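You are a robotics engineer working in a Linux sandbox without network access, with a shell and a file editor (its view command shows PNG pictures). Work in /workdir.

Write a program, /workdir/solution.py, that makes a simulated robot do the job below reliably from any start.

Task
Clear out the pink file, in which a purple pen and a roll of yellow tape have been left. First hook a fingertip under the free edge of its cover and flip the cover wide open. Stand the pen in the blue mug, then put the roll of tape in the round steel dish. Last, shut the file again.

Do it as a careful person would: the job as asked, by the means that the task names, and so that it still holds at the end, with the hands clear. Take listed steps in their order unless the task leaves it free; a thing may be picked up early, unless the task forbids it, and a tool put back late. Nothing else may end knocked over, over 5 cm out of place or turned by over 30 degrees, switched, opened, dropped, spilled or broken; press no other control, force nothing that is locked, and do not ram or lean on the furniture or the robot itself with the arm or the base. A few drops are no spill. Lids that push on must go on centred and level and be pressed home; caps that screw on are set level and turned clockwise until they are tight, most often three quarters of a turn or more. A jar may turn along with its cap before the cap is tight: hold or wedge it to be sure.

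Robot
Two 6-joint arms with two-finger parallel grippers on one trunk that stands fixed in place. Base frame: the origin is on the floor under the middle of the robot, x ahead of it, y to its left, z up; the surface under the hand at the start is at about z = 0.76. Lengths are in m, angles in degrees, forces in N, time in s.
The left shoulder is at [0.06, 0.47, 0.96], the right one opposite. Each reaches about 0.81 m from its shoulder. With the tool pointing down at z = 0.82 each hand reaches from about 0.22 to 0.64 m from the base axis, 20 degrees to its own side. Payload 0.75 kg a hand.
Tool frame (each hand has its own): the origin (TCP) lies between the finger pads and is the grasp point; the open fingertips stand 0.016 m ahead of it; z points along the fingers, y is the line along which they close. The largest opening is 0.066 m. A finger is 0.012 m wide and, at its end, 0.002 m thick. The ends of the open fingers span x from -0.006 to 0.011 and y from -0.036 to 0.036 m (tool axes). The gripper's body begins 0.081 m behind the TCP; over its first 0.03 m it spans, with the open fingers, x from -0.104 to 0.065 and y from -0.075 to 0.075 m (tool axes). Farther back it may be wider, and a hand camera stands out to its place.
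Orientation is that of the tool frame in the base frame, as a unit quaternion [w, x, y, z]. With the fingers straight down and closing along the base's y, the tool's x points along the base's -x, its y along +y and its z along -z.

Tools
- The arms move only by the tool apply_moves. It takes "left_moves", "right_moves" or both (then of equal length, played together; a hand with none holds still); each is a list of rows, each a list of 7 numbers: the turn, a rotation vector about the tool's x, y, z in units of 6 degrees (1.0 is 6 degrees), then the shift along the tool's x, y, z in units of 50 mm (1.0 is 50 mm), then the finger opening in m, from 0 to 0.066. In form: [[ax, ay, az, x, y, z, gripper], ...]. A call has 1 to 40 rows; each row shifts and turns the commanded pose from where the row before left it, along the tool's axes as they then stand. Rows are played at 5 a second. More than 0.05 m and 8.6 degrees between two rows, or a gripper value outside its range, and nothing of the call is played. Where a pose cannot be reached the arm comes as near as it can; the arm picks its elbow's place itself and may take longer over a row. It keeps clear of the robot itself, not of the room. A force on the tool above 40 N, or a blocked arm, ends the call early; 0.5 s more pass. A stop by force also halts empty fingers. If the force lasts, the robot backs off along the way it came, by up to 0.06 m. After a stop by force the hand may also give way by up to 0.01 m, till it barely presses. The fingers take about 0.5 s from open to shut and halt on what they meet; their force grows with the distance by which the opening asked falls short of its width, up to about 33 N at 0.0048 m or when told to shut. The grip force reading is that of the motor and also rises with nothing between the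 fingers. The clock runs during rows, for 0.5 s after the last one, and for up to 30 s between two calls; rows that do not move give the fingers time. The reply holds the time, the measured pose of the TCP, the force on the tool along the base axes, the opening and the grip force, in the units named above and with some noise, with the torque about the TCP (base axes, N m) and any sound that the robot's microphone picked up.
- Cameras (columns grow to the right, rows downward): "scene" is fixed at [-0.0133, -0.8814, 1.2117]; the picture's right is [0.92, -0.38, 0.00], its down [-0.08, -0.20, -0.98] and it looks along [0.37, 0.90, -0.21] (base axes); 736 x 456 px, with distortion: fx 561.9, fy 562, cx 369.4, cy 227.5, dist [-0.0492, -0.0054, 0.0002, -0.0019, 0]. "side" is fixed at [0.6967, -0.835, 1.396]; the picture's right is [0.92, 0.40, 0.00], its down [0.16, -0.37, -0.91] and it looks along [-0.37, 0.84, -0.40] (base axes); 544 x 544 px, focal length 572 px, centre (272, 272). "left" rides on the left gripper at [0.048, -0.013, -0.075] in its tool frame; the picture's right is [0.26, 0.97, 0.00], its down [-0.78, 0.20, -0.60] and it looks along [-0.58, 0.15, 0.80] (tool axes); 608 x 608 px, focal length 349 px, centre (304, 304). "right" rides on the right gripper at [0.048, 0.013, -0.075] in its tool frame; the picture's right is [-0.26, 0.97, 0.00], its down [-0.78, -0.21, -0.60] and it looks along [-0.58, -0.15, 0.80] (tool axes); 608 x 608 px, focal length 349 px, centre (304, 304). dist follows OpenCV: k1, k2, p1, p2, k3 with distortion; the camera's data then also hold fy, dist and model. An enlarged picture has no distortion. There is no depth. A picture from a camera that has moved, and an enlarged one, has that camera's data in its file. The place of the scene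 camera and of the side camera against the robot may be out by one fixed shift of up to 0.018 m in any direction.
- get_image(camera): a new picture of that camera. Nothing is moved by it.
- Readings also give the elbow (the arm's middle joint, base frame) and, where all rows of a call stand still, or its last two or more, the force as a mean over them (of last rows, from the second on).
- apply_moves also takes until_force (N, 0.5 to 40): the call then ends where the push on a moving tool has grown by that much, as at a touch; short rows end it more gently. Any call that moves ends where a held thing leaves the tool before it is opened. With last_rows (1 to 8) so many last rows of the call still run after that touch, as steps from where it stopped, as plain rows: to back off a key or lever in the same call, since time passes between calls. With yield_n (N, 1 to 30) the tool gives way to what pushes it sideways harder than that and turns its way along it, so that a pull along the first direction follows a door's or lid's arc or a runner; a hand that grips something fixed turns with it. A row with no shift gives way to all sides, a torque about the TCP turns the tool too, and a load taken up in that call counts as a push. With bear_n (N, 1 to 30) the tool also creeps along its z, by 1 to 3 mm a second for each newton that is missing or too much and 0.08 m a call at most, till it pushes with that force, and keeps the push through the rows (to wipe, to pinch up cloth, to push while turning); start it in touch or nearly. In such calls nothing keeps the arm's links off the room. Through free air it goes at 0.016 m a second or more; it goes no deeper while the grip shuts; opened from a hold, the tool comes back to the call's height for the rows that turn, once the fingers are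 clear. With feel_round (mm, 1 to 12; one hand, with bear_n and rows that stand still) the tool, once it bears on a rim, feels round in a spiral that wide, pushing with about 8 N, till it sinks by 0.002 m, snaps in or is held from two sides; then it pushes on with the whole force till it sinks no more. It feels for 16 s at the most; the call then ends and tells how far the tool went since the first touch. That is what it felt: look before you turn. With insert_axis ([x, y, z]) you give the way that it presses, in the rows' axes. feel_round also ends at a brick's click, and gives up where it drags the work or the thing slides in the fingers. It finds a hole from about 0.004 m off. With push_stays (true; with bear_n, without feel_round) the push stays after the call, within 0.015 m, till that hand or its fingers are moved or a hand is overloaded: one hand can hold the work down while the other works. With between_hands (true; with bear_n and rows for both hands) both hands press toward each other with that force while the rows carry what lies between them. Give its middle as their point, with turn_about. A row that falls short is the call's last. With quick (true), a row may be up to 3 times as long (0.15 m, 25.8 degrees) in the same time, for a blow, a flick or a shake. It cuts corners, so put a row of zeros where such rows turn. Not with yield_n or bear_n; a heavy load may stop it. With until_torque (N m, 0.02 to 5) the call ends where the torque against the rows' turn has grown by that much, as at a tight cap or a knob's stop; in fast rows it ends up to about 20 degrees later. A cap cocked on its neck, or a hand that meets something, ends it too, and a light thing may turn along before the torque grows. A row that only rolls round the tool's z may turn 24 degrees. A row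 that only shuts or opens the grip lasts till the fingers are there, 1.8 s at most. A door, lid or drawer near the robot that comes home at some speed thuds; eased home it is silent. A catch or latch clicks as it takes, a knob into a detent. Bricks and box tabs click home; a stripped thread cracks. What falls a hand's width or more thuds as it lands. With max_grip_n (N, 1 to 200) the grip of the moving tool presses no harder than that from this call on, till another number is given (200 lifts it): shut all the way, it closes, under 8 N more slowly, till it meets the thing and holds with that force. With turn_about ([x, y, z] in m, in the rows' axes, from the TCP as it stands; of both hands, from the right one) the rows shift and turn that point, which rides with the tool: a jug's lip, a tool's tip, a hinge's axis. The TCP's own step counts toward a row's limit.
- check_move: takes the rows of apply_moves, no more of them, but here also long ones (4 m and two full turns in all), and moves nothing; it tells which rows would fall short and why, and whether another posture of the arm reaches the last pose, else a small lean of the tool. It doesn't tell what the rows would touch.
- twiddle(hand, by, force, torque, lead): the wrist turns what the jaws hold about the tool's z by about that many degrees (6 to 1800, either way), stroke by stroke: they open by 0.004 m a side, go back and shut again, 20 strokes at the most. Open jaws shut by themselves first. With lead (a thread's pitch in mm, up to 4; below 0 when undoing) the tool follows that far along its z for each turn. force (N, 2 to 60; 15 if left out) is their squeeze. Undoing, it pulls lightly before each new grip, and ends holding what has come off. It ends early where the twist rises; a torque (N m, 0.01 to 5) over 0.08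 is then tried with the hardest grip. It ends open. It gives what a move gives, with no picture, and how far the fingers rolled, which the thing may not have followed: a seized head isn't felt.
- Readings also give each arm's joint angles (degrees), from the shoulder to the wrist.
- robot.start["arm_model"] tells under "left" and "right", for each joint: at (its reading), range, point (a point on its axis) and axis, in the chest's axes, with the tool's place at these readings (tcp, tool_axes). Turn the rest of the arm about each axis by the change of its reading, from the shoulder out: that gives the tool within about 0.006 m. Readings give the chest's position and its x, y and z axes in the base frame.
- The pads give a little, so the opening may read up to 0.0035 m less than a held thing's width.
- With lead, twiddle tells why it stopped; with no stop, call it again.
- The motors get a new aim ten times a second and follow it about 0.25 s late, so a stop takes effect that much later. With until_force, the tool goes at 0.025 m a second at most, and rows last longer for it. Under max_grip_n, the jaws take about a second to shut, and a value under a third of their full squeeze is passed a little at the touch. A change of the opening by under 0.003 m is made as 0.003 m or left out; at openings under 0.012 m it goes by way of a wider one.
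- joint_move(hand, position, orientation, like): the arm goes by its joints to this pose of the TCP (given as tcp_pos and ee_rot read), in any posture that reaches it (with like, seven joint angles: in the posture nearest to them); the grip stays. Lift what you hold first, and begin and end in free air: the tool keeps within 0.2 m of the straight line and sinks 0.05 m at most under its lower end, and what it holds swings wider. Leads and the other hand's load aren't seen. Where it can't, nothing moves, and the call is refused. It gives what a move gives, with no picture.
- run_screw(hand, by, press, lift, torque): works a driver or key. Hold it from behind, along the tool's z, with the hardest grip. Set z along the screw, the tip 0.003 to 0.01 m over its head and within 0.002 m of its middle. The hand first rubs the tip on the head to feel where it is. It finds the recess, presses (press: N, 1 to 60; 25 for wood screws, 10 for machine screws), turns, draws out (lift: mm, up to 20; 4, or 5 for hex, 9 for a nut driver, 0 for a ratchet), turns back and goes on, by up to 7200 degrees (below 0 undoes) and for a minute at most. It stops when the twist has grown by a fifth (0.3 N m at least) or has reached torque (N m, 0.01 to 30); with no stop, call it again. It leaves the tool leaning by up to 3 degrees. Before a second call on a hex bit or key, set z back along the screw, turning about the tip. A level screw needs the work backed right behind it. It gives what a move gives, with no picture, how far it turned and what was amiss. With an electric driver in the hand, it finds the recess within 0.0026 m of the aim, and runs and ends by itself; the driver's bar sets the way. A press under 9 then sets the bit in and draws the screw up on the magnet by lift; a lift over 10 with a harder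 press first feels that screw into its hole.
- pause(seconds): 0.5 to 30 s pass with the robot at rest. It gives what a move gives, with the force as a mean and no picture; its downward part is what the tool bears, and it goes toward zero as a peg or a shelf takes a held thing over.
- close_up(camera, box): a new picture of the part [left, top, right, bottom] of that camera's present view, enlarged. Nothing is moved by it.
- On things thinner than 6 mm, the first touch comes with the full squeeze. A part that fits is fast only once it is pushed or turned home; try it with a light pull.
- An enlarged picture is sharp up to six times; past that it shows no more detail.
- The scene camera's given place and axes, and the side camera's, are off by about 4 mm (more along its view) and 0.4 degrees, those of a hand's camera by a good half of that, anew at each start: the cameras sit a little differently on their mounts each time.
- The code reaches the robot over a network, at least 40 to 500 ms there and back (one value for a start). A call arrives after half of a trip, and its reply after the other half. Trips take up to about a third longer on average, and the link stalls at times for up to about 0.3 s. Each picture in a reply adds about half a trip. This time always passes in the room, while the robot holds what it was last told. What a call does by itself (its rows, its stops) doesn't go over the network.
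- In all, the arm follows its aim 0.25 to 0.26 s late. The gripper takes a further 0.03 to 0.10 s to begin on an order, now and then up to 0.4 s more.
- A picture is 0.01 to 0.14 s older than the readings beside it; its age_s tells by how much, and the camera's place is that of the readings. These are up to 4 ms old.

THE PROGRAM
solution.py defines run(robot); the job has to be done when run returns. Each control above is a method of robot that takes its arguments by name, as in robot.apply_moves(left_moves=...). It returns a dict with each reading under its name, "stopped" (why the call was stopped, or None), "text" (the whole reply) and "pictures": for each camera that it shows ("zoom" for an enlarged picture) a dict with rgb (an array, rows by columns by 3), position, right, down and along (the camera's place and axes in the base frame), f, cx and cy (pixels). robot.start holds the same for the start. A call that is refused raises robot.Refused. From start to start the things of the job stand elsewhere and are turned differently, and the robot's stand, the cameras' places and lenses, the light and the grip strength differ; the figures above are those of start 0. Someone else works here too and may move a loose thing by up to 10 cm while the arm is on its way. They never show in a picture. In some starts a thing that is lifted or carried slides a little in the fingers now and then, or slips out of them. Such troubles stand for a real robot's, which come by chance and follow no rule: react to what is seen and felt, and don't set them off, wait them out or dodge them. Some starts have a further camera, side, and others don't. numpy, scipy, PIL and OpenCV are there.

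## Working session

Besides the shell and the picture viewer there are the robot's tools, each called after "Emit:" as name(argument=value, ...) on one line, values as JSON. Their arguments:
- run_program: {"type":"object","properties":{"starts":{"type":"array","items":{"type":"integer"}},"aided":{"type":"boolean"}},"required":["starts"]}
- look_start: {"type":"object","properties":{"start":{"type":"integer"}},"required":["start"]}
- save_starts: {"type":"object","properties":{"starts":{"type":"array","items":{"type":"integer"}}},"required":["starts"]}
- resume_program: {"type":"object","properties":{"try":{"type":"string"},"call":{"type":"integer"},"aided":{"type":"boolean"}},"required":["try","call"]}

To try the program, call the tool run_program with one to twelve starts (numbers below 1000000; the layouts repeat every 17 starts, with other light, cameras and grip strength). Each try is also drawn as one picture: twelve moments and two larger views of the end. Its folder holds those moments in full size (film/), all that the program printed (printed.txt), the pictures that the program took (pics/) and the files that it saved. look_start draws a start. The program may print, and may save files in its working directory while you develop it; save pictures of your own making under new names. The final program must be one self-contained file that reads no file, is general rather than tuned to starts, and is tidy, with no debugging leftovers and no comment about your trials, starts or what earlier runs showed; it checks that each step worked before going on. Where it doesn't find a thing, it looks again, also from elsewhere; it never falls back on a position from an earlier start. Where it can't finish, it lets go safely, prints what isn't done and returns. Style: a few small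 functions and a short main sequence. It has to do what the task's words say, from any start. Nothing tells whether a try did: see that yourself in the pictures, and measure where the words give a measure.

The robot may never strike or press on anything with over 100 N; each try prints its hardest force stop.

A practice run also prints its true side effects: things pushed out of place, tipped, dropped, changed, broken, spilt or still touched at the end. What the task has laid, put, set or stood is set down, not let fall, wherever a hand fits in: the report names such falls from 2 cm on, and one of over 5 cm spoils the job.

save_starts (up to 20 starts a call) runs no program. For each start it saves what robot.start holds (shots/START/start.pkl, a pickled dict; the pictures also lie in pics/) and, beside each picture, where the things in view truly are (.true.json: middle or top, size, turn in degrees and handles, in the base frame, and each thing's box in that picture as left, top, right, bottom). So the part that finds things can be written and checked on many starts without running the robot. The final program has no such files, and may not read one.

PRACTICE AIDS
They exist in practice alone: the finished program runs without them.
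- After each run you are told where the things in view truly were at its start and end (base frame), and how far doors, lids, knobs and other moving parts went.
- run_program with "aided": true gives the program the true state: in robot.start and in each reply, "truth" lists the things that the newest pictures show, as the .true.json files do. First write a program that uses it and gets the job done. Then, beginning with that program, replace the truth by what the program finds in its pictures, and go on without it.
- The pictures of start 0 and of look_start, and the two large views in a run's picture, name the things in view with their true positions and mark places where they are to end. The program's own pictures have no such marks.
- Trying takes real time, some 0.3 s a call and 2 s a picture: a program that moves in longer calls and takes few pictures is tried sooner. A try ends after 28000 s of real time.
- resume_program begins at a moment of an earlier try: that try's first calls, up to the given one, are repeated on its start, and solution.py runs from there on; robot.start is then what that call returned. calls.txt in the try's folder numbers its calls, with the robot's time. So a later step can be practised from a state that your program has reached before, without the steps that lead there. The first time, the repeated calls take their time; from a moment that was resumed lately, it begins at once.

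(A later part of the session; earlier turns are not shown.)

Emit:
run_program(starts=[0,11,1,2,3,4,5,6,8,9,10,12], aided=true)

```text
start 0: the program ran to its end; ended at 8 s after 6 calls; force stops 0; side effects: none; picture: runs/007_start0/film.png
truly, at the start (base frame, m): file cover middle [0.371, 0.15, 0.807], turned to -14.5 degrees (shut -15.0, open 170.0); mug blue top [0.394, 0.441, 0.767], turned -90.0 degrees; insulating tape middle [0.435, 0.055, 0.785], turned -90.0 degrees; parts dish top [0.372, -0.147, 0.774], turned -147.0 degrees; spiral notebook middle [0.31, -0.41, 0.765], turned 6.0 degrees; lever arch file middle [0.37, 0.15, 0.797], turned -180.0 degrees; mug middle [0.394, 0.423, 0.807], turned -90.0 degrees
truly, at the end (base frame, m): file cover middle [0.371, 0.15, 0.807], turned to -14.5 degrees (shut -15.0, open 170.0); mug blue top [0.394, 0.441, 0.767], turned -90.0 degrees; insulating tape middle [0.435, 0.055, 0.785], turned -90.0 degrees; parts dish top [0.372, -0.147, 0.774], turned -147.0 degrees; lever arch file middle [0.37, 0.15, 0.797], turned -180.0 degrees; mug middle [0.394, 0.423, 0.807], turned -90.0 degrees; spiral notebook middle [0.31, -0.41, 0.765], turned 6.0 degrees; steel parts dish middle [0.372, -0.147, 0.781], turned -147.0 degrees; monitor middle [0.785, 0.264, 1.014], turned -91.0 degrees
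truly, parts that move: file cover turns from -15 (shut) to 170 (open) degrees: -14.5 at the start, -14.5 to -14.5 on the way, -14.5 at the end; left monitor power button slides from 0 (shut) to 2 (open) mm: -0 at the start, -0 to -0 on the way, -0 at the end

start 11: the program ran to its end; ended at 8 s after 6 calls; force stops 0; side effects: none; picture: runs/007_start11/film.png
truly, at the start (base frame, m): file cover middle [0.371, -0.15, 0.807], turned to -14.5 degrees (shut -15.0, open 170.0); insulating tape middle [0.435, -0.245, 0.785], turned -90.0 degrees; parts dish top [0.308, -0.435, 0.774], turned 59.0 degrees; steel parts dish middle [0.308, -0.435, 0.781], turned 59.0 degrees; lever arch file middle [0.37, -0.15, 0.797], turned 180.0 degrees; standby battery middle [0.53, 0.39, 0.788], turned -87.0 degrees
truly, at the end (base frame, m): file cover middle [0.371, -0.15, 0.807], turned to -14.5 degrees (shut -15.0, open 170.0); insulating tape middle [0.435, -0.245, 0.785], turned -90.0 degrees; parts dish top [0.308, -0.435, 0.774], turned 59.0 degrees; lever arch file middle [0.37, -0.15, 0.797], turned 180.0 degrees; mug middle [0.373, 0.136, 0.807], turned 63.0 degrees; steel parts dish middle [0.308, -0.435, 0.781], turned 59.0 degrees; spiral notebook middle [0.31, -0.71, 0.765], turned 6.0 degrees
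truly, parts that move: file cover turns from -15 (shut) to 170 (open) degrees: -14.5 at the start, -14.5 to -14.5 on the way, -14.5 at the end; left monitor power button slides from 0 (shut) to 2 (open) mm: -0 at the start, -0 to -0 on the way, -0 at the end

start 1: the program ran to its end; ended at 8 s after 6 calls; force stops 0; side effects: none; picture: runs/007_start1/film.png
truly, at the start (base frame, m): file cover middle [0.371, 0.15, 0.807], turned to -14.5 degrees (shut -15.0, open 170.0); mug blue top [0.313, 0.448, 0.767], turned 101.0 degrees; insulating tape middle [0.435, 0.055, 0.785], turned -90.0 degrees; parts dish top [0.263, -0.145, 0.774], turned 22.0 degrees; mug middle [0.31, 0.466, 0.807], turned 101.0 degrees; spiral notebook middle [0.31, -0.41, 0.765], turned 6.0 degrees; lever arch file middle [0.37, 0.15, 0.797], turned -180.0 degrees
truly, at the end (base frame, m): file cover middle [0.371, 0.15, 0.807], turned to -14.5 degrees (shut -15.0, open 170.0); mug blue top [0.313, 0.448, 0.767], turned 101.0 degrees; insulating tape middle [0.435, 0.055, 0.785], turned -90.0 degrees; parts dish top [0.263, -0.145, 0.774], turned 22.0 degrees; lever arch file middle [0.37, 0.15, 0.797], turned -180.0 degrees; mug middle [0.31, 0.466, 0.807], turned 101.0 degrees; spiral notebook middle [0.31, -0.41, 0.765], turned 6.0 degrees; steel parts dish middle [0.263, -0.145, 0.781], turned 22.0 degrees; monitor middle [0.785, 0.264, 1.014], turned -91.0 degrees
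truly, parts that move: file cover turns from -15 (shut) to 170 (open) degrees: -14.5 at the start, -14.5 to -14.5 on the way, -14.5 at the end; left monitor power button slides from 0 (shut) to 2 (open) mm: -0 at the start, -0 to -0 on the way, -0 at the end

start 2: the program ran to its end; ended at 8 s after 6 calls; force stops 0; side effects: none; picture: runs/007_start2/film.png
truly, at the start (base frame, m): file cover middle [0.371, -0.15, 0.807], turned to -14.5 degrees (shut -15.0, open 170.0); mug blue top [0.314, 0.154, 0.767], turned -30.0 degrees; insulating tape middle [0.435, -0.245, 0.785], turned -90.0 degrees; parts dish top [0.375, -0.419, 0.774], turned -6.0 degrees; lever arch file middle [0.37, -0.15, 0.797], turned 180.0 degrees
truly, at the end (base frame, m): file cover middle [0.371, -0.15, 0.807], turned to -14.5 degrees (shut -15.0, open 170.0); mug blue top [0.314, 0.154, 0.767], turned -30.0 degrees; insulating tape middle [0.435, -0.245, 0.785], turned -90.0 degrees; parts dish top [0.375, -0.419, 0.774], turned -6.0 degrees; lever arch file middle [0.37, -0.15, 0.797], turned 180.0 degrees; mug middle [0.33, 0.145, 0.807], turned -30.0 degrees; steel parts dish middle [0.375, -0.419, 0.781], turned -6.0 degrees; spiral notebook middle [0.31, -0.71, 0.765], turned 6.0 degrees
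truly, parts that move: file cover turns from -15 (shut) to 170 (open) degrees: -14.5 at the start, -14.5 to -14.5 on the way, -14.5 at the end; left monitor power button slides from 0 (shut) to 2 (open) mm: -0 at the start, -0 to -0 on the way, -0 at the end

start 3: the program ran to its end; ended at 8 s after 6 calls; force stops 0; side effects: none; picture: runs/007_start3/film.png
truly, at the start (base frame, m): file cover middle [0.371, -0.15, 0.807], turned to -14.5 degrees (shut -15.0, open 170.0); mug blue top [0.422, 0.175, 0.767], turned -48.0 degrees; insulating tape middle [0.435, -0.245, 0.785], turned -90.0 degrees; parts dish top [0.416, -0.427, 0.774], turned 24.0 degrees; lever arch file middle [0.37, -0.15, 0.797], turned -180.0 degrees; standby battery middle [0.53, 0.39, 0.788], turned -87.0 degrees
truly, at the end (base frame, m): file cover middle [0.371, -0.15, 0.807], turned to -14.5 degrees (shut -15.0, open 170.0); mug blue top [0.422, 0.175, 0.767], turned -48.0 degrees; insulating tape middle [0.435, -0.245, 0.785], turned -90.0 degrees; parts dish top [0.416, -0.427, 0.774], turned 24.0 degrees; lever arch file middle [0.37, -0.15, 0.797], turned -180.0 degrees; mug middle [0.434, 0.162, 0.807], turned -48.0 degrees; steel parts dish middle [0.416, -0.427, 0.781], turned 24.0 degrees; spiral notebook middle [0.31, -0.71, 0.765], turned 6.0 degrees
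truly, parts that move: file cover turns from -15 (shut) to 170 (open) degrees: -14.5 at the start, -14.5 to -14.5 on the way, -14.5 at the end; left monitor power button slides from 0 (shut) to 2 (open) mm: -0 at the start, -0 to -0 on the way, -0 at the end

start 4: the program ran to its end; ended at 8 s after 6 calls; force stops 0; side effects: none; picture: runs/007_start4/film.png
truly, at the start (base frame, m): file cover middle [0.371, 0.15, 0.807], turned to -14.5 degrees (shut -15.0, open 170.0); mug blue top [0.425, 0.447, 0.767], turned 20.0 degrees; insulating tape middle [0.435, 0.055, 0.785], turned -90.0 degrees; parts dish top [0.409, -0.117, 0.774], turned 179.0 degrees; spiral notebook middle [0.31, -0.41, 0.765], turned 6.0 degrees; mug middle [0.442, 0.453, 0.807], turned 20.0 degrees; lever arch file middle [0.37, 0.15, 0.797], turned -180.0 degrees
truly, at the end (base frame, m): file cover middle [0.371, 0.15, 0.807], turned to -14.5 degrees (shut -15.0, open 170.0); mug blue top [0.425, 0.447, 0.767], turned 20.0 degrees; insulating tape middle [0.435, 0.055, 0.785], turned -90.0 degrees; parts dish top [0.409, -0.117, 0.774], turned 179.0 degrees; lever arch file middle [0.37, 0.15, 0.797], turned -180.0 degrees; mug middle [0.442, 0.453, 0.807], turned 20.0 degrees; steel parts dish middle [0.409, -0.117, 0.781], turned 179.0 degrees; spiral notebook middle [0.31, -0.41, 0.765], turned 6.0 degrees
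truly, parts that move: file cover turns from -15 (shut) to 170 (open) degrees: -14.5 at the start, -14.5 to -14.5 on the way, -14.5 at the end; left monitor power button slides from 0 (shut) to 2 (open) mm: -0 at the start, -0 to -0 on the way, -0 at the end

start 5: the program ran to its end; ended at 8 s after 6 calls; force stops 0; side effects: none; picture: runs/007_start5/film.png
truly, at the start (base frame, m): file cover middle [0.371, -0.15, 0.807], turned to -14.5 degrees (shut -15.0, open 170.0); mug blue top [0.344, 0.097, 0.767], turned 162.0 degrees; insulating tape middle [0.435, -0.245, 0.785], turned -90.0 degrees; parts dish top [0.432, -0.48, 0.774], turned -78.0 degrees; lever arch file middle [0.37, -0.15, 0.797], turned -180.0 degrees; standby battery middle [0.53, 0.39, 0.788], turned -87.0 degrees; steel parts dish middle [0.432, -0.48, 0.781], turned -78.0 degrees
truly, at the end (base frame, m): file cover middle [0.371, -0.15, 0.807], turned to -14.5 degrees (shut -15.0, open 170.0); mug blue top [0.344, 0.097, 0.767], turned 162.0 degrees; insulating tape middle [0.435, -0.245, 0.785], turned -90.0 degrees; parts dish top [0.432, -0.48, 0.774], turned -78.0 degrees; lever arch file middle [0.37, -0.15, 0.797], turned -180.0 degrees; mug middle [0.327, 0.102, 0.807], turned 162.0 degrees; steel parts dish middle [0.432, -0.48, 0.781], turned -78.0 degrees; spiral notebook middle [0.31, -0.71, 0.765], turned 6.0 degrees
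truly, parts that move: file cover turns from -15 (shut) to 170 (open) degrees: -14.5 at the start, -14.5 to -14.5 on the way, -14.5 at the end; left monitor power button slides from 0 (shut) to 2 (open) mm: -0 at the start, -0 to -0 on the way, -0 at the end

start 6: the program ran to its end; ended at 9 s after 6 calls; force stops 0; side effects: none; picture: runs/007_start6/film.png
truly, at the start (base frame, m): file cover middle [0.371, 0.15, 0.807], turned to -14.5 degrees (shut -15.0, open 170.0); mug blue top [0.438, 0.469, 0.767], turned -83.0 degrees; insulating tape middle [0.435, 0.055, 0.785], turned -90.0 degrees; parts dish top [0.412, -0.125, 0.774], turned 0.0 degrees; spiral notebook middle [0.31, -0.41, 0.765], turned 6.0 degrees; lever arch file middle [0.37, 0.15, 0.797], turned -180.0 degrees
truly, at the end (base frame, m): file cover middle [0.371, 0.15, 0.807], turned to -14.5 degrees (shut -15.0, open 170.0); mug blue top [0.438, 0.469, 0.767], turned -83.0 degrees; insulating tape middle [0.435, 0.055, 0.785], turned -90.0 degrees; parts dish top [0.412, -0.125, 0.774], turned 0.0 degrees; lever arch file middle [0.37, 0.15, 0.797], turned -180.0 degrees; mug middle [0.44, 0.451, 0.807], turned -83.0 degrees; steel parts dish middle [0.412, -0.125, 0.781], turned 0.0 degrees; spiral notebook middle [0.31, -0.41, 0.765], turned 6.0 degrees; monitor middle [0.785, 0.264, 1.014], turned -91.0 degrees
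truly, parts that move: file cover turns from -15 (shut) to 170 (open) degrees: -14.5 at the start, -14.5 to -14.5 on the way, -14.5 at the end

start 8: the program ran to its end; ended at 9 s after 6 calls; force stops 0; side effects: none; picture: runs/007_start8/film.png
truly, at the start (base frame, m): file cover middle [0.371, 0.15, 0.807], turned to -14.5 degrees (shut -15.0, open 170.0); mug blue top [0.38, 0.495, 0.767], turned -31.0 degrees; insulating tape middle [0.435, 0.055, 0.785], turned -90.0 degrees; parts dish top [0.338, -0.183, 0.774], turned 78.0 degrees; spiral notebook middle [0.31, -0.41, 0.765], turned 6.0 degrees; lever arch file middle [0.37, 0.15, 0.797], turned -180.0 degrees; mug middle [0.395, 0.486, 0.807], turned -31.0 degrees
truly, at the end (base frame, m): file cover middle [0.371, 0.15, 0.807], turned to -14.5 degrees (shut -15.0, open 170.0); mug blue top [0.38, 0.495, 0.767], turned -31.0 degrees; insulating tape middle [0.435, 0.055, 0.785], turned -90.0 degrees; parts dish top [0.338, -0.183, 0.774], turned 78.0 degrees; lever arch file middle [0.37, 0.15, 0.797], turned -180.0 degrees; mug middle [0.395, 0.486, 0.807], turned -31.0 degrees; spiral notebook middle [0.31, -0.41, 0.765], turned 6.0 degrees; steel parts dish middle [0.338, -0.183, 0.781], turned 78.0 degrees
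truly, parts that move: file cover turns from -15 (shut) to 170 (open) degrees: -14.5 at the start, -14.5 to -14.5 on the way, -14.5 at the end; left monitor power button slides from 0 (shut) to 2 (open) mm: -0 at the start, -0 to -0 on the way, -0 at the end

start 9: the program ran to its end; ended at 10 s after 6 calls; force stops 0; side effects: none; picture: runs/007_start9/film.png
truly, at the start (base frame, m): file cover middle [0.371, 0.1, 0.807], turned to -14.5 degrees (shut -15.0, open 170.0); mug blue top [0.462, 0.375, 0.767], turned -89.0 degrees; insulating tape middle [0.435, 0.005, 0.785], turned -90.0 degrees; parts dish top [0.336, -0.188, 0.774], turned -33.0 degrees; steel parts dish middle [0.336, -0.188, 0.781], turned -33.0 degrees; lever arch file middle [0.37, 0.1, 0.797], turned -180.0 degrees; mug middle [0.462, 0.357, 0.807], turned -89.0 degrees
truly, at the end (base frame, m): file cover middle [0.371, 0.1, 0.807], turned to -14.5 degrees (shut -15.0, open 170.0); mug blue top [0.462, 0.375, 0.767], turned -89.0 degrees; insulating tape middle [0.435, 0.005, 0.785], turned -90.0 degrees; parts dish top [0.336, -0.188, 0.774], turned -33.0 degrees; lever arch file middle [0.37, 0.1, 0.797], turned -180.0 degrees; mug middle [0.462, 0.357, 0.807], turned -89.0 degrees; spiral notebook middle [0.31, -0.46, 0.765], turned 6.0 degrees; steel parts dish middle [0.336, -0.188, 0.781], turned -33.0 degrees; monitor middle [0.785, 0.214, 1.014], turned -91.0 degrees; spiral notebook middle [0.575, -0.495, 0.781], turned -157.0 degrees
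truly, parts that move: file cover turns from -15 (shut) to 170 (open) degrees: -14.5 at the start, -14.5 to -14.5 on the way, -14.5 at the end; left monitor power button slides from 0 (shut) to 2 (open) mm: -0 at the start, -0 to -0 on the way, -0 at the end

start 10: the program ran to its end; ended at 9 s after 6 calls; force stops 0; side effects: none; picture: runs/007_start10/film.png
truly, at the start (base frame, m): file cover middle [0.371, 0.15, 0.807], turned to -14.5 degrees (shut -15.0, open 170.0); mug blue top [0.418, 0.441, 0.767], turned -2.0 degrees; insulating tape middle [0.435, 0.055, 0.785], turned -90.0 degrees; parts dish top [0.338, -0.176, 0.774], turned -56.0 degrees; spiral notebook middle [0.31, -0.41, 0.765], turned 6.0 degrees; mug middle [0.436, 0.44, 0.807], turned -2.0 degrees
truly, at the end (base frame, m): file cover middle [0.371, 0.15, 0.807], turned to -14.5 degrees (shut -15.0, open 170.0); mug blue top [0.418, 0.441, 0.767], turned -2.0 degrees; insulating tape middle [0.435, 0.055, 0.785], turned -90.0 degrees; parts dish top [0.338, -0.176, 0.774], turned -56.0 degrees; lever arch file middle [0.37, 0.15, 0.797], turned -180.0 degrees; mug middle [0.436, 0.44, 0.807], turned -2.0 degrees; spiral notebook middle [0.31, -0.41, 0.765], turned 6.0 degrees; steel parts dish middle [0.338, -0.176, 0.781], turned -56.0 degrees; monitor middle [0.785, 0.264, 1.014], turned -91.0 degrees
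truly, parts that move: file cover turns from -15 (shut) to 170 (open) degrees: -14.5 at the start, -14.5 to -14.5 on the way, -14.5 at the end; left monitor power button slides from 0 (shut) to 2 (open) mm: -0 at the start, -0 to -0 on the way, -0 at the end

start 12: the program ran to its end; ended at 10 s after 6 calls; force stops 0; side effects: none; picture: runs/007_start12/film.png
truly, at the start (base frame, m): file cover middle [0.371, 0.15, 0.807], turned to -14.5 degrees (shut -15.0, open 170.0); mug blue top [0.319, 0.403, 0.767], turned -30.0 degrees; insulating tape middle [0.435, 0.055, 0.785], turned -90.0 degrees; parts dish top [0.296, -0.139, 0.774], turned 4.0 degrees; mug middle [0.334, 0.394, 0.807], turned -30.0 degrees; spiral notebook middle [0.31, -0.41, 0.765], turned 6.0 degrees; lever arch file middle [0.37, 0.15, 0.797], turned -180.0 degrees
truly, at the end (base frame, m): file cover middle [0.371, 0.15, 0.807], turned to -14.5 degrees (shut -15.0, open 170.0); mug blue top [0.319, 0.403, 0.767], turned -30.0 degrees; insulating tape middle [0.435, 0.055, 0.785], turned -90.0 degrees; parts dish top [0.296, -0.139, 0.774], turned 4.0 degrees; lever arch file middle [0.37, 0.15, 0.797], turned -180.0 degrees; mug middle [0.334, 0.394, 0.807], turned -30.0 degrees; steel parts dish middle [0.296, -0.139, 0.781], turned 4.0 degrees; spiral notebook middle [0.31, -0.41, 0.765], turned 6.0 degrees; monitor middle [0.785, 0.264, 1.014], turned -91.0 degrees
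truly, parts that move: file cover turns from -15 (shut) to 170 (open) degrees: -14.5 at the start, -14.5 to -14.5 on the way, -14.5 at the end
```

```bash
cd /workdir && ls && ls runs && cat src/a_geom.py && cat src/b_vision.py
```

```text
dbg.py
dev1.py
dev2.py
lib0.py
model.py
mont.py
pics
runs
shots
solution.py
src
start0
summ.py
t1.py
t2.py
t3.py
t4.py
t5.py
t6.py
t7.py
t8.py
tk.py
trk.py
v
002_start0
003_start0
004_start0
004_start11
005_start0
006_start0
006_start4
006_start7
007_start0
007_start1
007_start10
007_start11
007_start12
007_start2
007_start3
007_start4
007_start5
007_start6
007_start8
007_start9
"""Open the pink file, move the pen to the mug and the tape to the dish, and shut the file."""
import itertools

import cv2
import numpy as np
from scipy.optimize import least_squares
from scipy.spatial.transform import Rotation

DESK = 0.76
OPEN = 0.066
UP = np.array([0.0, 0.0, 1.0])

# The file's frame lies on the desk under its middle: x toward the spine, y along the hinge.
HALF_X, HALF_Y, BOARD, PAPER = 0.115, 0.16, 0.0025, 0.016
HINGE = np.array([0.11375, 0.0, 0.07625])
COVER = 0.2345
SHUT, WIDE = -14.5, 170.0


class Failed(Exception):
    """A step did not work."""


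# ---------------------------------------------------------------- geometry

def pose(position=(0, 0, 0), turn=(0, 0, 0)):
    """A 4 x 4 pose from a position and a rotation matrix or rotation vector."""
    matrix = np.eye(4)
    matrix[:3, :3] = turn if np.ndim(turn) == 2 else cv2.Rodrigues(np.array(turn, float))[0]
    matrix[:3, 3] = position
    return matrix


def carry(frame, points):
    return np.asarray(points) @ frame[:3, :3].T + frame[:3, 3]


def unit(vector):
    return vector / np.linalg.norm(vector, axis=-1, keepdims=True)


def rotvec(matrix):
    return Rotation.from_matrix(matrix[:3, :3]).as_rotvec()


def gap(start, goal):
    """The turn and the shift from one pose to another, in base axes."""
    return np.r_[rotvec(goal @ np.linalg.inv(start)), goal[:3, 3] - start[:3, 3]]


def nudged(frame, change):
    """The pose turned about its own origin and shifted, both in base axes."""
    return pose(frame[:3, 3] + change[3:], pose(turn=change[:3])[:3, :3] @ frame[:3, :3])


def shifted(frame, shift):
    return pose(shift) @ frame


def aim(heading, tilt):
    """The direction that leans from straight down by tilt toward heading (degrees)."""
    heading, tilt = np.radians([heading, tilt])
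    return np.array([np.cos(heading) * np.sin(tilt), np.sin(heading) * np.sin(tilt), -np.cos(tilt)])


def hand_pose(place, along, across, point=(0, 0, 0)):
    """The tool pose with its z along, its y nearest to across and the tool's point at place."""
    x = unit(np.cross(across, along))
    axes = np.column_stack([x, np.cross(along, x), along])
    return pose(place - axes @ point, axes)


def box(xs, ys, zs):
    return np.array(list(itertools.product(xs, ys, zs)), float)


def finger(width, side):
    """Corners of one finger in the tool frame."""
    cuts = [(0.016, -0.001, 0.011, 0.0, 0.002), (-0.035, -0.021, 0.023, 0.005, 0.024),
            (-0.05, -0.026, 0.027, 0.0065, 0.026)]
    return np.vstack([box([x0, x1], side * (width / 2 + np.array([y0, y1])), [z]) for z, x0, x1, y0, y1 in cuts])


def cover_frame(angle):
    """The cover in the file's frame: it runs from the hinge along -x, its outside faces +z."""
    return pose(HINGE, [0, np.radians(angle), 0])


def file_parts(angle):
    """The file as convex parts, in its own frame."""
    sides = [-HALF_Y, HALF_Y]
    base = np.vstack([box([-HALF_X, HALF_X], sides, [0, BOARD]), box([HALF_X - BOARD, HALF_X], sides, [0.075])])
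    cover = carry(cover_frame(angle), box([-COVER, 0], sides, [-BOARD / 2, BOARD / 2]))
    return [np.vstack([base, cover])] if angle < 0 else [base, cover]


# ---------------------------------------------------------------- pictures

class View:
    """A picture with its camera's pose, and the part of it that the fingers hide."""

    def __init__(self, picture):
        self.rgb = cv2.GaussianBlur(picture['rgb'].astype(np.float32), (0, 0), 0.8)
        self.frame = pose(picture['position'], np.column_stack([picture[k] for k in ('right', 'down', 'along')]))
        self.focal = np.array([picture['f'], picture.get('fy', picture['f'])])
        self.centre = np.array([picture['cx'], picture['cy']]) - 0.5
        self.dist = picture.get('dist', np.zeros(5))
        self.hidden = np.zeros(self.rgb.shape[:2], np.float32)

    def project(self, points, frame=None):
        local = carry(np.linalg.inv(self.frame if frame is None else frame), points)
        x, y = np.moveaxis(local[..., :2] / np.maximum(local[..., 2:], 0.005), -1, 0)
        k1, k2, p1, p2, k3 = self.dist
        r2 = np.minimum(x * x + y * y, 1.0)
        scale = 1 + r2 * (k1 + r2 * (k2 + r2 * k3))
        bent = [x * scale + 2 * p1 * x * y + p2 * (r2 + 2 * x * x), y * scale + 2 * p2 * x * y + p1 * (r2 + 2 * y * y)]
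        return np.clip(np.stack(bent, -1) * self.focal + self.centre, -2e4, 2e4)

    def hide(self, points):
        outline = cv2.convexHull(self.project(points).astype(np.int32))
        cv2.fillConvexPoly(self.hidden, outline, 1)
        cv2.polylines(self.hidden, [outline], True, 1, 28)


def sample(image, pixels, outside=0):
    return cv2.remap(image, pixels.astype(np.float32), None, cv2.INTER_LINEAR, borderValue=outside)


def is_pink(rgb):
    r, g, b = np.moveaxis(rgb, -1, 0)
    return ((r + b) / 2 > 1.09 * g + 5) & (r > 1.06 * g) & (b > 0.93 * g) & (g > 0.45 * np.maximum(r, b)) & (r > 50)


def outline_points(view, frame, parts):
    """Points on the silhouette of the convex parts, with its outward normals in the picture."""
    corners = [view.project(part, frame).astype(np.float32) for part in parts]
    points, normals = [], []
    for part, flat in zip(parts, corners):
        ring = cv2.convexHull(flat, returnPoints=False).ravel()
        others = [cv2.convexHull(other) for other in corners if other is not flat]
        for a, b in zip(ring, np.roll(ring, -1)):
            line = np.linspace(part[a], part[b], int(np.linalg.norm(part[b] - part[a]) / 0.004) + 2)[1:-1]
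            normal = unit((flat[b] - flat[a])[::-1] * [1, -1])
            for point, pixel in zip(line, view.project(line, frame) + 4 * normal):
                if all(cv2.pointPolygonTest(other, tuple(pixel), False) < 0 for other in others):
                    points.append(point)
                    normals.append(normal)
    return np.array(points), np.array(normals)


def edge_offsets(view, pink, pixels, normals, reach):
    """How far along each normal the pink ends (nan where it does not), and which points are in view."""
    steps = np.arange(-reach - 4, reach + 5.0)
    scans = pixels[:, None] + steps[:, None] * normals[:, None]
    inside, hidden = sample(pink, scans) > 0.5, sample(view.hidden, scans, 1) > 0
    bright = sample(view.rgb, scans).sum(-1)
    offsets = np.full(len(pixels), np.nan)
    for i in np.flatnonzero(inside.any(1)):
        last = np.flatnonzero(inside[i])[-1]
        if 3 <= last < len(steps) - 4 and not hidden[i, last - 3:last + 5].any():
            fall = np.maximum(-np.diff(bright[i, last - 2:last + 3]), 0) ** 2 + 1e-6
            offsets[i] = steps[last] + fall @ [-1.5, -0.5, 0.5, 1.5] / fall.sum()
    return offsets, ~hidden[:, reach + 4]


def fit_file(view, frame, angle, spread):
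    """Fits the camera's pose in the file's frame to the file's outline, starting from frame.

    Gives the change of that pose, its information matrix and the share of the outline that agrees.
    """
    parts, pink = file_parts(angle), is_pink(view.rgb).astype(np.float32)
    change, prior = np.zeros(6), np.linalg.inv(spread)
    for reach in (90, 60, 35, 20, 10, 5, 3):
        points, normals = outline_points(view, nudged(frame, change), parts)
        pixels = view.project(points, nudged(frame, change))
        offsets, seen = edge_offsets(view, pink, pixels, normals, reach)
        found = ~np.isnan(offsets)
        if found.sum() < 25:
            return change, np.zeros((6, 6)), 0.0
        points, normals, edges = points[found], normals[found], (pixels + offsets[:, None] * normals)[found]

        for _ in range(4):
            trials = [nudged(frame, change + step) for step in np.vstack([np.zeros(6), 1e-5 * np.eye(6)])]
            miss = np.array([((edges - view.project(points, trial)) * normals).sum(1) for trial in trials])
            slope = (miss[0] - miss[1:]) / 1e-5
            weighted = slope / ((reach / 4) ** 2 + miss[0] ** 2)
            change = change + np.linalg.solve(weighted @ slope.T + prior, weighted @ miss[0] - prior @ change)
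    return change, weighted @ slope.T, (np.abs(offsets) < 2).sum() / seen.sum()
```

```bash
cd /workdir && cat solution.py && cat dbg.py && cat model.py && cat tk.py && cat lib0.py && cat mont.py
```

```text
import numpy as np, cv2
from scipy.spatial.transform import Rotation as Rot
np.set_printoptions(precision=4,suppress=True,linewidth=160)
def quatR(q): return Rot.from_quat([q[1],q[2],q[3],q[0]]).as_matrix()
def pose(r,h): return np.array(r[h+'_tcp_pos']),quatR(r[h+'_ee_rot'])
def frame(z,y):
    z=np.array(z,float);z/=np.linalg.norm(z);y=np.array(y,float);y-=z*(y@z);y/=np.linalg.norm(y)
    return np.column_stack([np.cross(y,z),y,z])
def rows_to(p0,R0,p1,R1,g,step=0.04,ang=7):
    rv=Rot.from_matrix(R0.T@R1).as_rotvec()
    n=int(max(1,np.ceil(np.linalg.norm(p1-p0)/step),np.ceil(np.degrees(np.linalg.norm(rv))/ang)))
    rows=[];R=R0
    for i in range(n):
        d=R.T@(p1-p0)/n
        rows.append([*(np.degrees(rv/n)/6),*(d/0.05),g])
        R=R@Rot.from_rotvec(rv/n).as_matrix()
    return [[float(x) for x in r] for r in rows]
def ypr(az,tilt,roll):
    """tool z tilted from straight down toward azimuth az; roll about tool z from the default (y along base y)"""
    a=np.radians(az)
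    T=Rot.from_rotvec(np.radians(tilt)*np.array([np.sin(a),-np.cos(a),0])).as_matrix()
    return T@np.diag([-1.,1,-1])@Rot.from_euler('z',roll,degrees=True).as_matrix()
def run(robot):
    r=robot.start
    y0=[t for t in r['truth'] if t['name']=='file cover'][0]['centre'][1]
    def jm(h,P,R):
        x,y,z,w=Rot.from_matrix(R).as_quat()
        return robot.joint_move(hand=h,position=[float(v) for v in P],orientation=[float(v) for v in (w,x,y,z)])
    jm('left',[0.3,0.55,1.15],ypr(0,0,0))
    for h,s in (('right',1),('left',-1)):
        R=ypr(s*90,15+(20 if s*y0>0 else 0),0)
        d=R@np.array([-0.45,0,0.9])
        P=np.array([0.38,y0-s*0.02,0.81])-d*0.15
        jm(h,P,R);robot.get_image(camera=h)
        if h=='right':jm(h,[0.3,-0.5,1.15],ypr(0,0,0))
import numpy as np,cv2,pickle,glob,json,time,sys
from PIL import Image
np.set_printoptions(precision=4,suppress=True,linewidth=170)
exec(''.join(open(f).read() for f in sorted(glob.glob('/workdir/src/*.py'))))
import tk
def read_pose(r,h):
    w,x,y,z=r[h+'_ee_rot'];return pose(r[h+'_tcp_pos'],Rotation.from_quat([x,y,z,w]).as_matrix())
def hview(c,h,w=0.066):
    v=View(c);s=-1 if h=='left' else 1
    cam=pose([0.048,s*0.013,-0.075],np.column_stack([[-s*0.2588,0.9659,0],[-0.7755,-s*0.2078,-0.596],[-0.5757,-s*0.1543,0.803]]))
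    T=v.frame@np.linalg.inv(cam)
    for k in(-1,1):v.hide(carry(T,finger(w,k)))
    v.tool=T;v.cam=cam
    return v
def draw(v,frames,parts,f):
    im=v.rgb.clip(0,255).astype(np.uint8).copy();im[v.hidden>0]=im[v.hidden>0]//2+np.array([0,40,0],np.uint8)
    for fr,col in zip(frames,[(255,0,0),(0,255,0)]):
        for u in v.project(outline_points(v,fr,parts)[0],fr):cv2.circle(im,tuple(np.round(u).astype(int).tolist()),1,col,-1)
    Image.fromarray(im).save(f)
from tk import *
import itertools
AM=pickle.load(open('shots/0/start.pkl','rb'))['arm_model']
CH=np.array([0,0,0.96])
def fk(h,q,AM=AM,pts=False):
    m=AM[h];R=np.eye(3);t=np.zeros(3);P=[];A=[]
    for i in range(7):
        a=np.array(m['axis'][i],float);p=np.array(m['point'][i])+CH
        P.append(R@p+t);A.append(R@a)
        if not a.any():continue
        Ri=Rot.from_rotvec(a/np.linalg.norm(a)*np.radians(q[i]-m['at'][i])).as_matrix()
        t=t+R@(p-Ri@p);R=R@Ri
    T=np.array(m['tool_axes']).T
    out=(R@(np.array(m['tcp'])+CH)+t,R@T)
    return out+(np.array(P),np.array(A)) if pts else out
def ik(h,p,R,q0=None,AM=AM):
    m=AM[h];lim=np.array(m['range']);s=1 if h=='left' else -1
    if q0 is None:
        w=p-R[:,2]*0.2-np.array([0.06,0.47*s,0.96])
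        q0=[-s*np.degrees(np.arctan2(w[1],w[0])),10,0,90,0,70,0]
        q0[6]=q0[0]
    q=np.array(q0,float)
    for it in range(80):
        p1,R1,P,A=fk(h,q,AM,pts=True)
        e=np.r_[p-p1,0.2*Rot.from_matrix(R@R1.T).as_rotvec()]
        if np.linalg.norm(e)<2e-4:break
        J=np.vstack([np.cross(A,p1-P).T,0.2*A.T])
        dq=J.T@np.linalg.solve(J@J.T+1e-4*np.eye(6),e)
        dq*=min(1,0.4/np.abs(dq).max())
        q=np.clip(q+np.degrees(dq),lim[:,0],lim[:,1])
    return q,np.linalg.norm(e)
def box(x,y,z): return np.array(list(itertools.product(x,y,z)),float)
def finger(w,s):
    sec=[(0.016,-0.001,0.011,0.0,0.002),(0.0,-0.007,0.014,0.0016,0.009),(-0.035,-0.021,0.023,0.005,0.024),(-0.05,-0.026,0.027,0.0065,0.026),(-0.08,-0.02,0.02,0.007,0.026)]
    return np.vstack([box([a,b],[s*(w/2+c),s*(w/2+d)],[z]) for z,a,b,c,d in sec])
def body(h):
    s=-1 if h=='left' else 1
    return [box([-0.022,0.022],[-0.075,0.075],[-0.081,-0.1]),box([-0.033,0.033],[-0.075,0.075],[-0.098,-0.103]),
      box([0.04,0.065],[s*0.003,s*0.026],[-0.073,-0.098]),
      np.vstack([box([-0.097],[-0.022,0.022],[-0.092]),box([-0.108],[-0.022,0.022],[-0.113]),box([-0.068],[-0.022,0.022],[-0.137]),box([-0.03],[-0.022,0.022],[-0.137,-0.1])]),
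      box([-0.03,0.025],[-0.025,0.025],[-0.1,-0.22])]
def dense(P,n=6):
    from scipy.spatial import ConvexHull
    H=ConvexHull(P,qhull_options='QJ');out=[P]
    E={tuple(sorted((a,b))) for s in H.simplices for a,b in itertools.combinations(s,2)}
    for a,b in E:
        k=int(np.linalg.norm(P[a]-P[b])/0.004)+2
        out.append(P[a]+np.linspace(0,1,k)[:,None]*(P[b]-P[a]))
    return np.vstack(out)
def ypr(az,tilt,roll):
    """tool z tilted from straight down toward azimuth az; roll about tool z from the default (y along base y)"""
    a=np.radians(az)
    T=Rot.from_rotvec(np.radians(tilt)*np.array([np.sin(a),-np.cos(a),0])).as_matrix()
    return T@np.diag([-1.,1,-1])@Rot.from_euler('z',roll,degrees=True).as_matrix()
import json,glob,pickle,numpy as np,cv2
from PIL import Image
from lib0 import *
def load(f):
    f=f.replace('.png','').replace('.json','')
    c=json.load(open(f+'.json'))
    for k in('position','right','down','along','dist'):
        if k in c:c[k]=np.array(c[k],float)
    c['rgb']=np.array(Image.open(f+'.png').convert('RGB'));return c
def camR(c): return np.column_stack([c['right'],c['down'],c['along']])
def K(c): return np.array([[c['f'],0,c['cx']],[0,c.get('fy',c['f']),c['cy']],[0,0,1.]])
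def proj(c,P):
    Q=(np.atleast_2d(P)-c['position'])@camR(c)
    return cv2.projectPoints(Q,np.zeros(3),np.zeros(3),K(c),c.get('dist',np.zeros(5)))[0].reshape(-1,2)
def ray(c,uv):
    n=cv2.undistortPoints(np.array(uv,float).reshape(-1,1,2),K(c),c.get('dist',np.zeros(5))).reshape(-1,2)
    d=np.c_[n,np.ones(len(n))]@camR(c).T
    return d/np.linalg.norm(d,axis=1)[:,None]
def onz(c,uv,z):
    d=ray(c,uv);return c['position']+d*((z-c['position'][2])/d[:,2])[:,None]
def onax(c,uv,ax,z):
    d=ray(c,uv);return c['position']+d*((z-c['position'][ax])/d[:,ax])[:,None]
def tri(obs):
    A=np.zeros((3,3));b=np.zeros(3)
    for c,uv in obs:
        d=ray(c,uv)[0];M=np.eye(3)-np.outer(d,d);A+=M;b+=M@c['position']
    return np.linalg.solve(A,b)
def truth(s):
    th={}
    for f in glob.glob(f'shots/{s}/pics/*.true.json'):
        for t in json.load(open(f))['things']: th[t['name']]=t
    return th
import numpy as np, cv2
from scipy.spatial.transform import Rotation as Rot
np.set_printoptions(precision=4,suppress=True,linewidth=160)
def quatR(q): return Rot.from_quat([q[1],q[2],q[3],q[0]]).as_matrix()
def pose(r,h): return np.array(r[h+'_tcp_pos']),quatR(r[h+'_ee_rot'])
def frame(z,y):
    z=np.array(z,float);z/=np.linalg.norm(z);y=np.array(y,float);y-=z*(y@z);y/=np.linalg.norm(y)
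    return np.column_stack([np.cross(y,z),y,z])
def rows_to(p0,R0,p1,R1,g,step=0.04,ang=7):
    rv=Rot.from_matrix(R0.T@R1).as_rotvec()
    n=int(max(1,np.ceil(np.linalg.norm(p1-p0)/step),np.ceil(np.degrees(np.linalg.norm(rv))/ang)))
    rows=[];R=R0
    for i in range(n):
        d=R.T@(p1-p0)/n
        rows.append([*(np.degrees(rv/n)/6),*(d/0.05),g])
        R=R@Rot.from_rotvec(rv/n).as_matrix()
    return [[float(x) for x in r] for r in rows]
import sys
from PIL import Image, ImageDraw
def mont(files,out,cols=3,W=600):
    ims=[Image.open(f).convert('RGB') for f in files]
    ims=[i.resize((W,int(i.height*W/i.width))) for i in ims]
    H=max(i.height for i in ims); rows=(len(ims)+cols-1)//cols
    m=Image.new('RGB',(W*min(cols,len(ims)),H*rows))
    d=ImageDraw.Draw(m)
    for k,i in enumerate(ims):
        m.paste(i,((k%cols)*W,(k//cols)*H)); d.text(((k%cols)*W+3,(k//cols)*H+3),files[k].replace('runs/','').replace('pics/',''),fill=(0,255,0))
    m.save(out,quality=90)
if __name__=='__main__':
    mont(sys.argv[3:],'v/m.jpg',int(sys.argv[1]),int(sys.argv[2]))
```

```bash
cd /workdir && ls runs/007_start0 runs/007_start0/pics && python3 mont.py 4 450 $(for s in 0 2 4 11; do ls runs/007_start$s/pics/*right.png | tail -1; ls runs/007_start$s/pics/*left.png | tail -1; done)
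```

```text
runs/007_start0:
calls.txt
film
film.png
pics
printed.txt
solution.py

runs/007_start0/pics:
000_left.json
000_left.png
000_right.json
000_right.png
000_scene.json
000_scene.png
000_side.json
000_side.png
003_right.json
003_right.png
007_left.json
007_left.png
```

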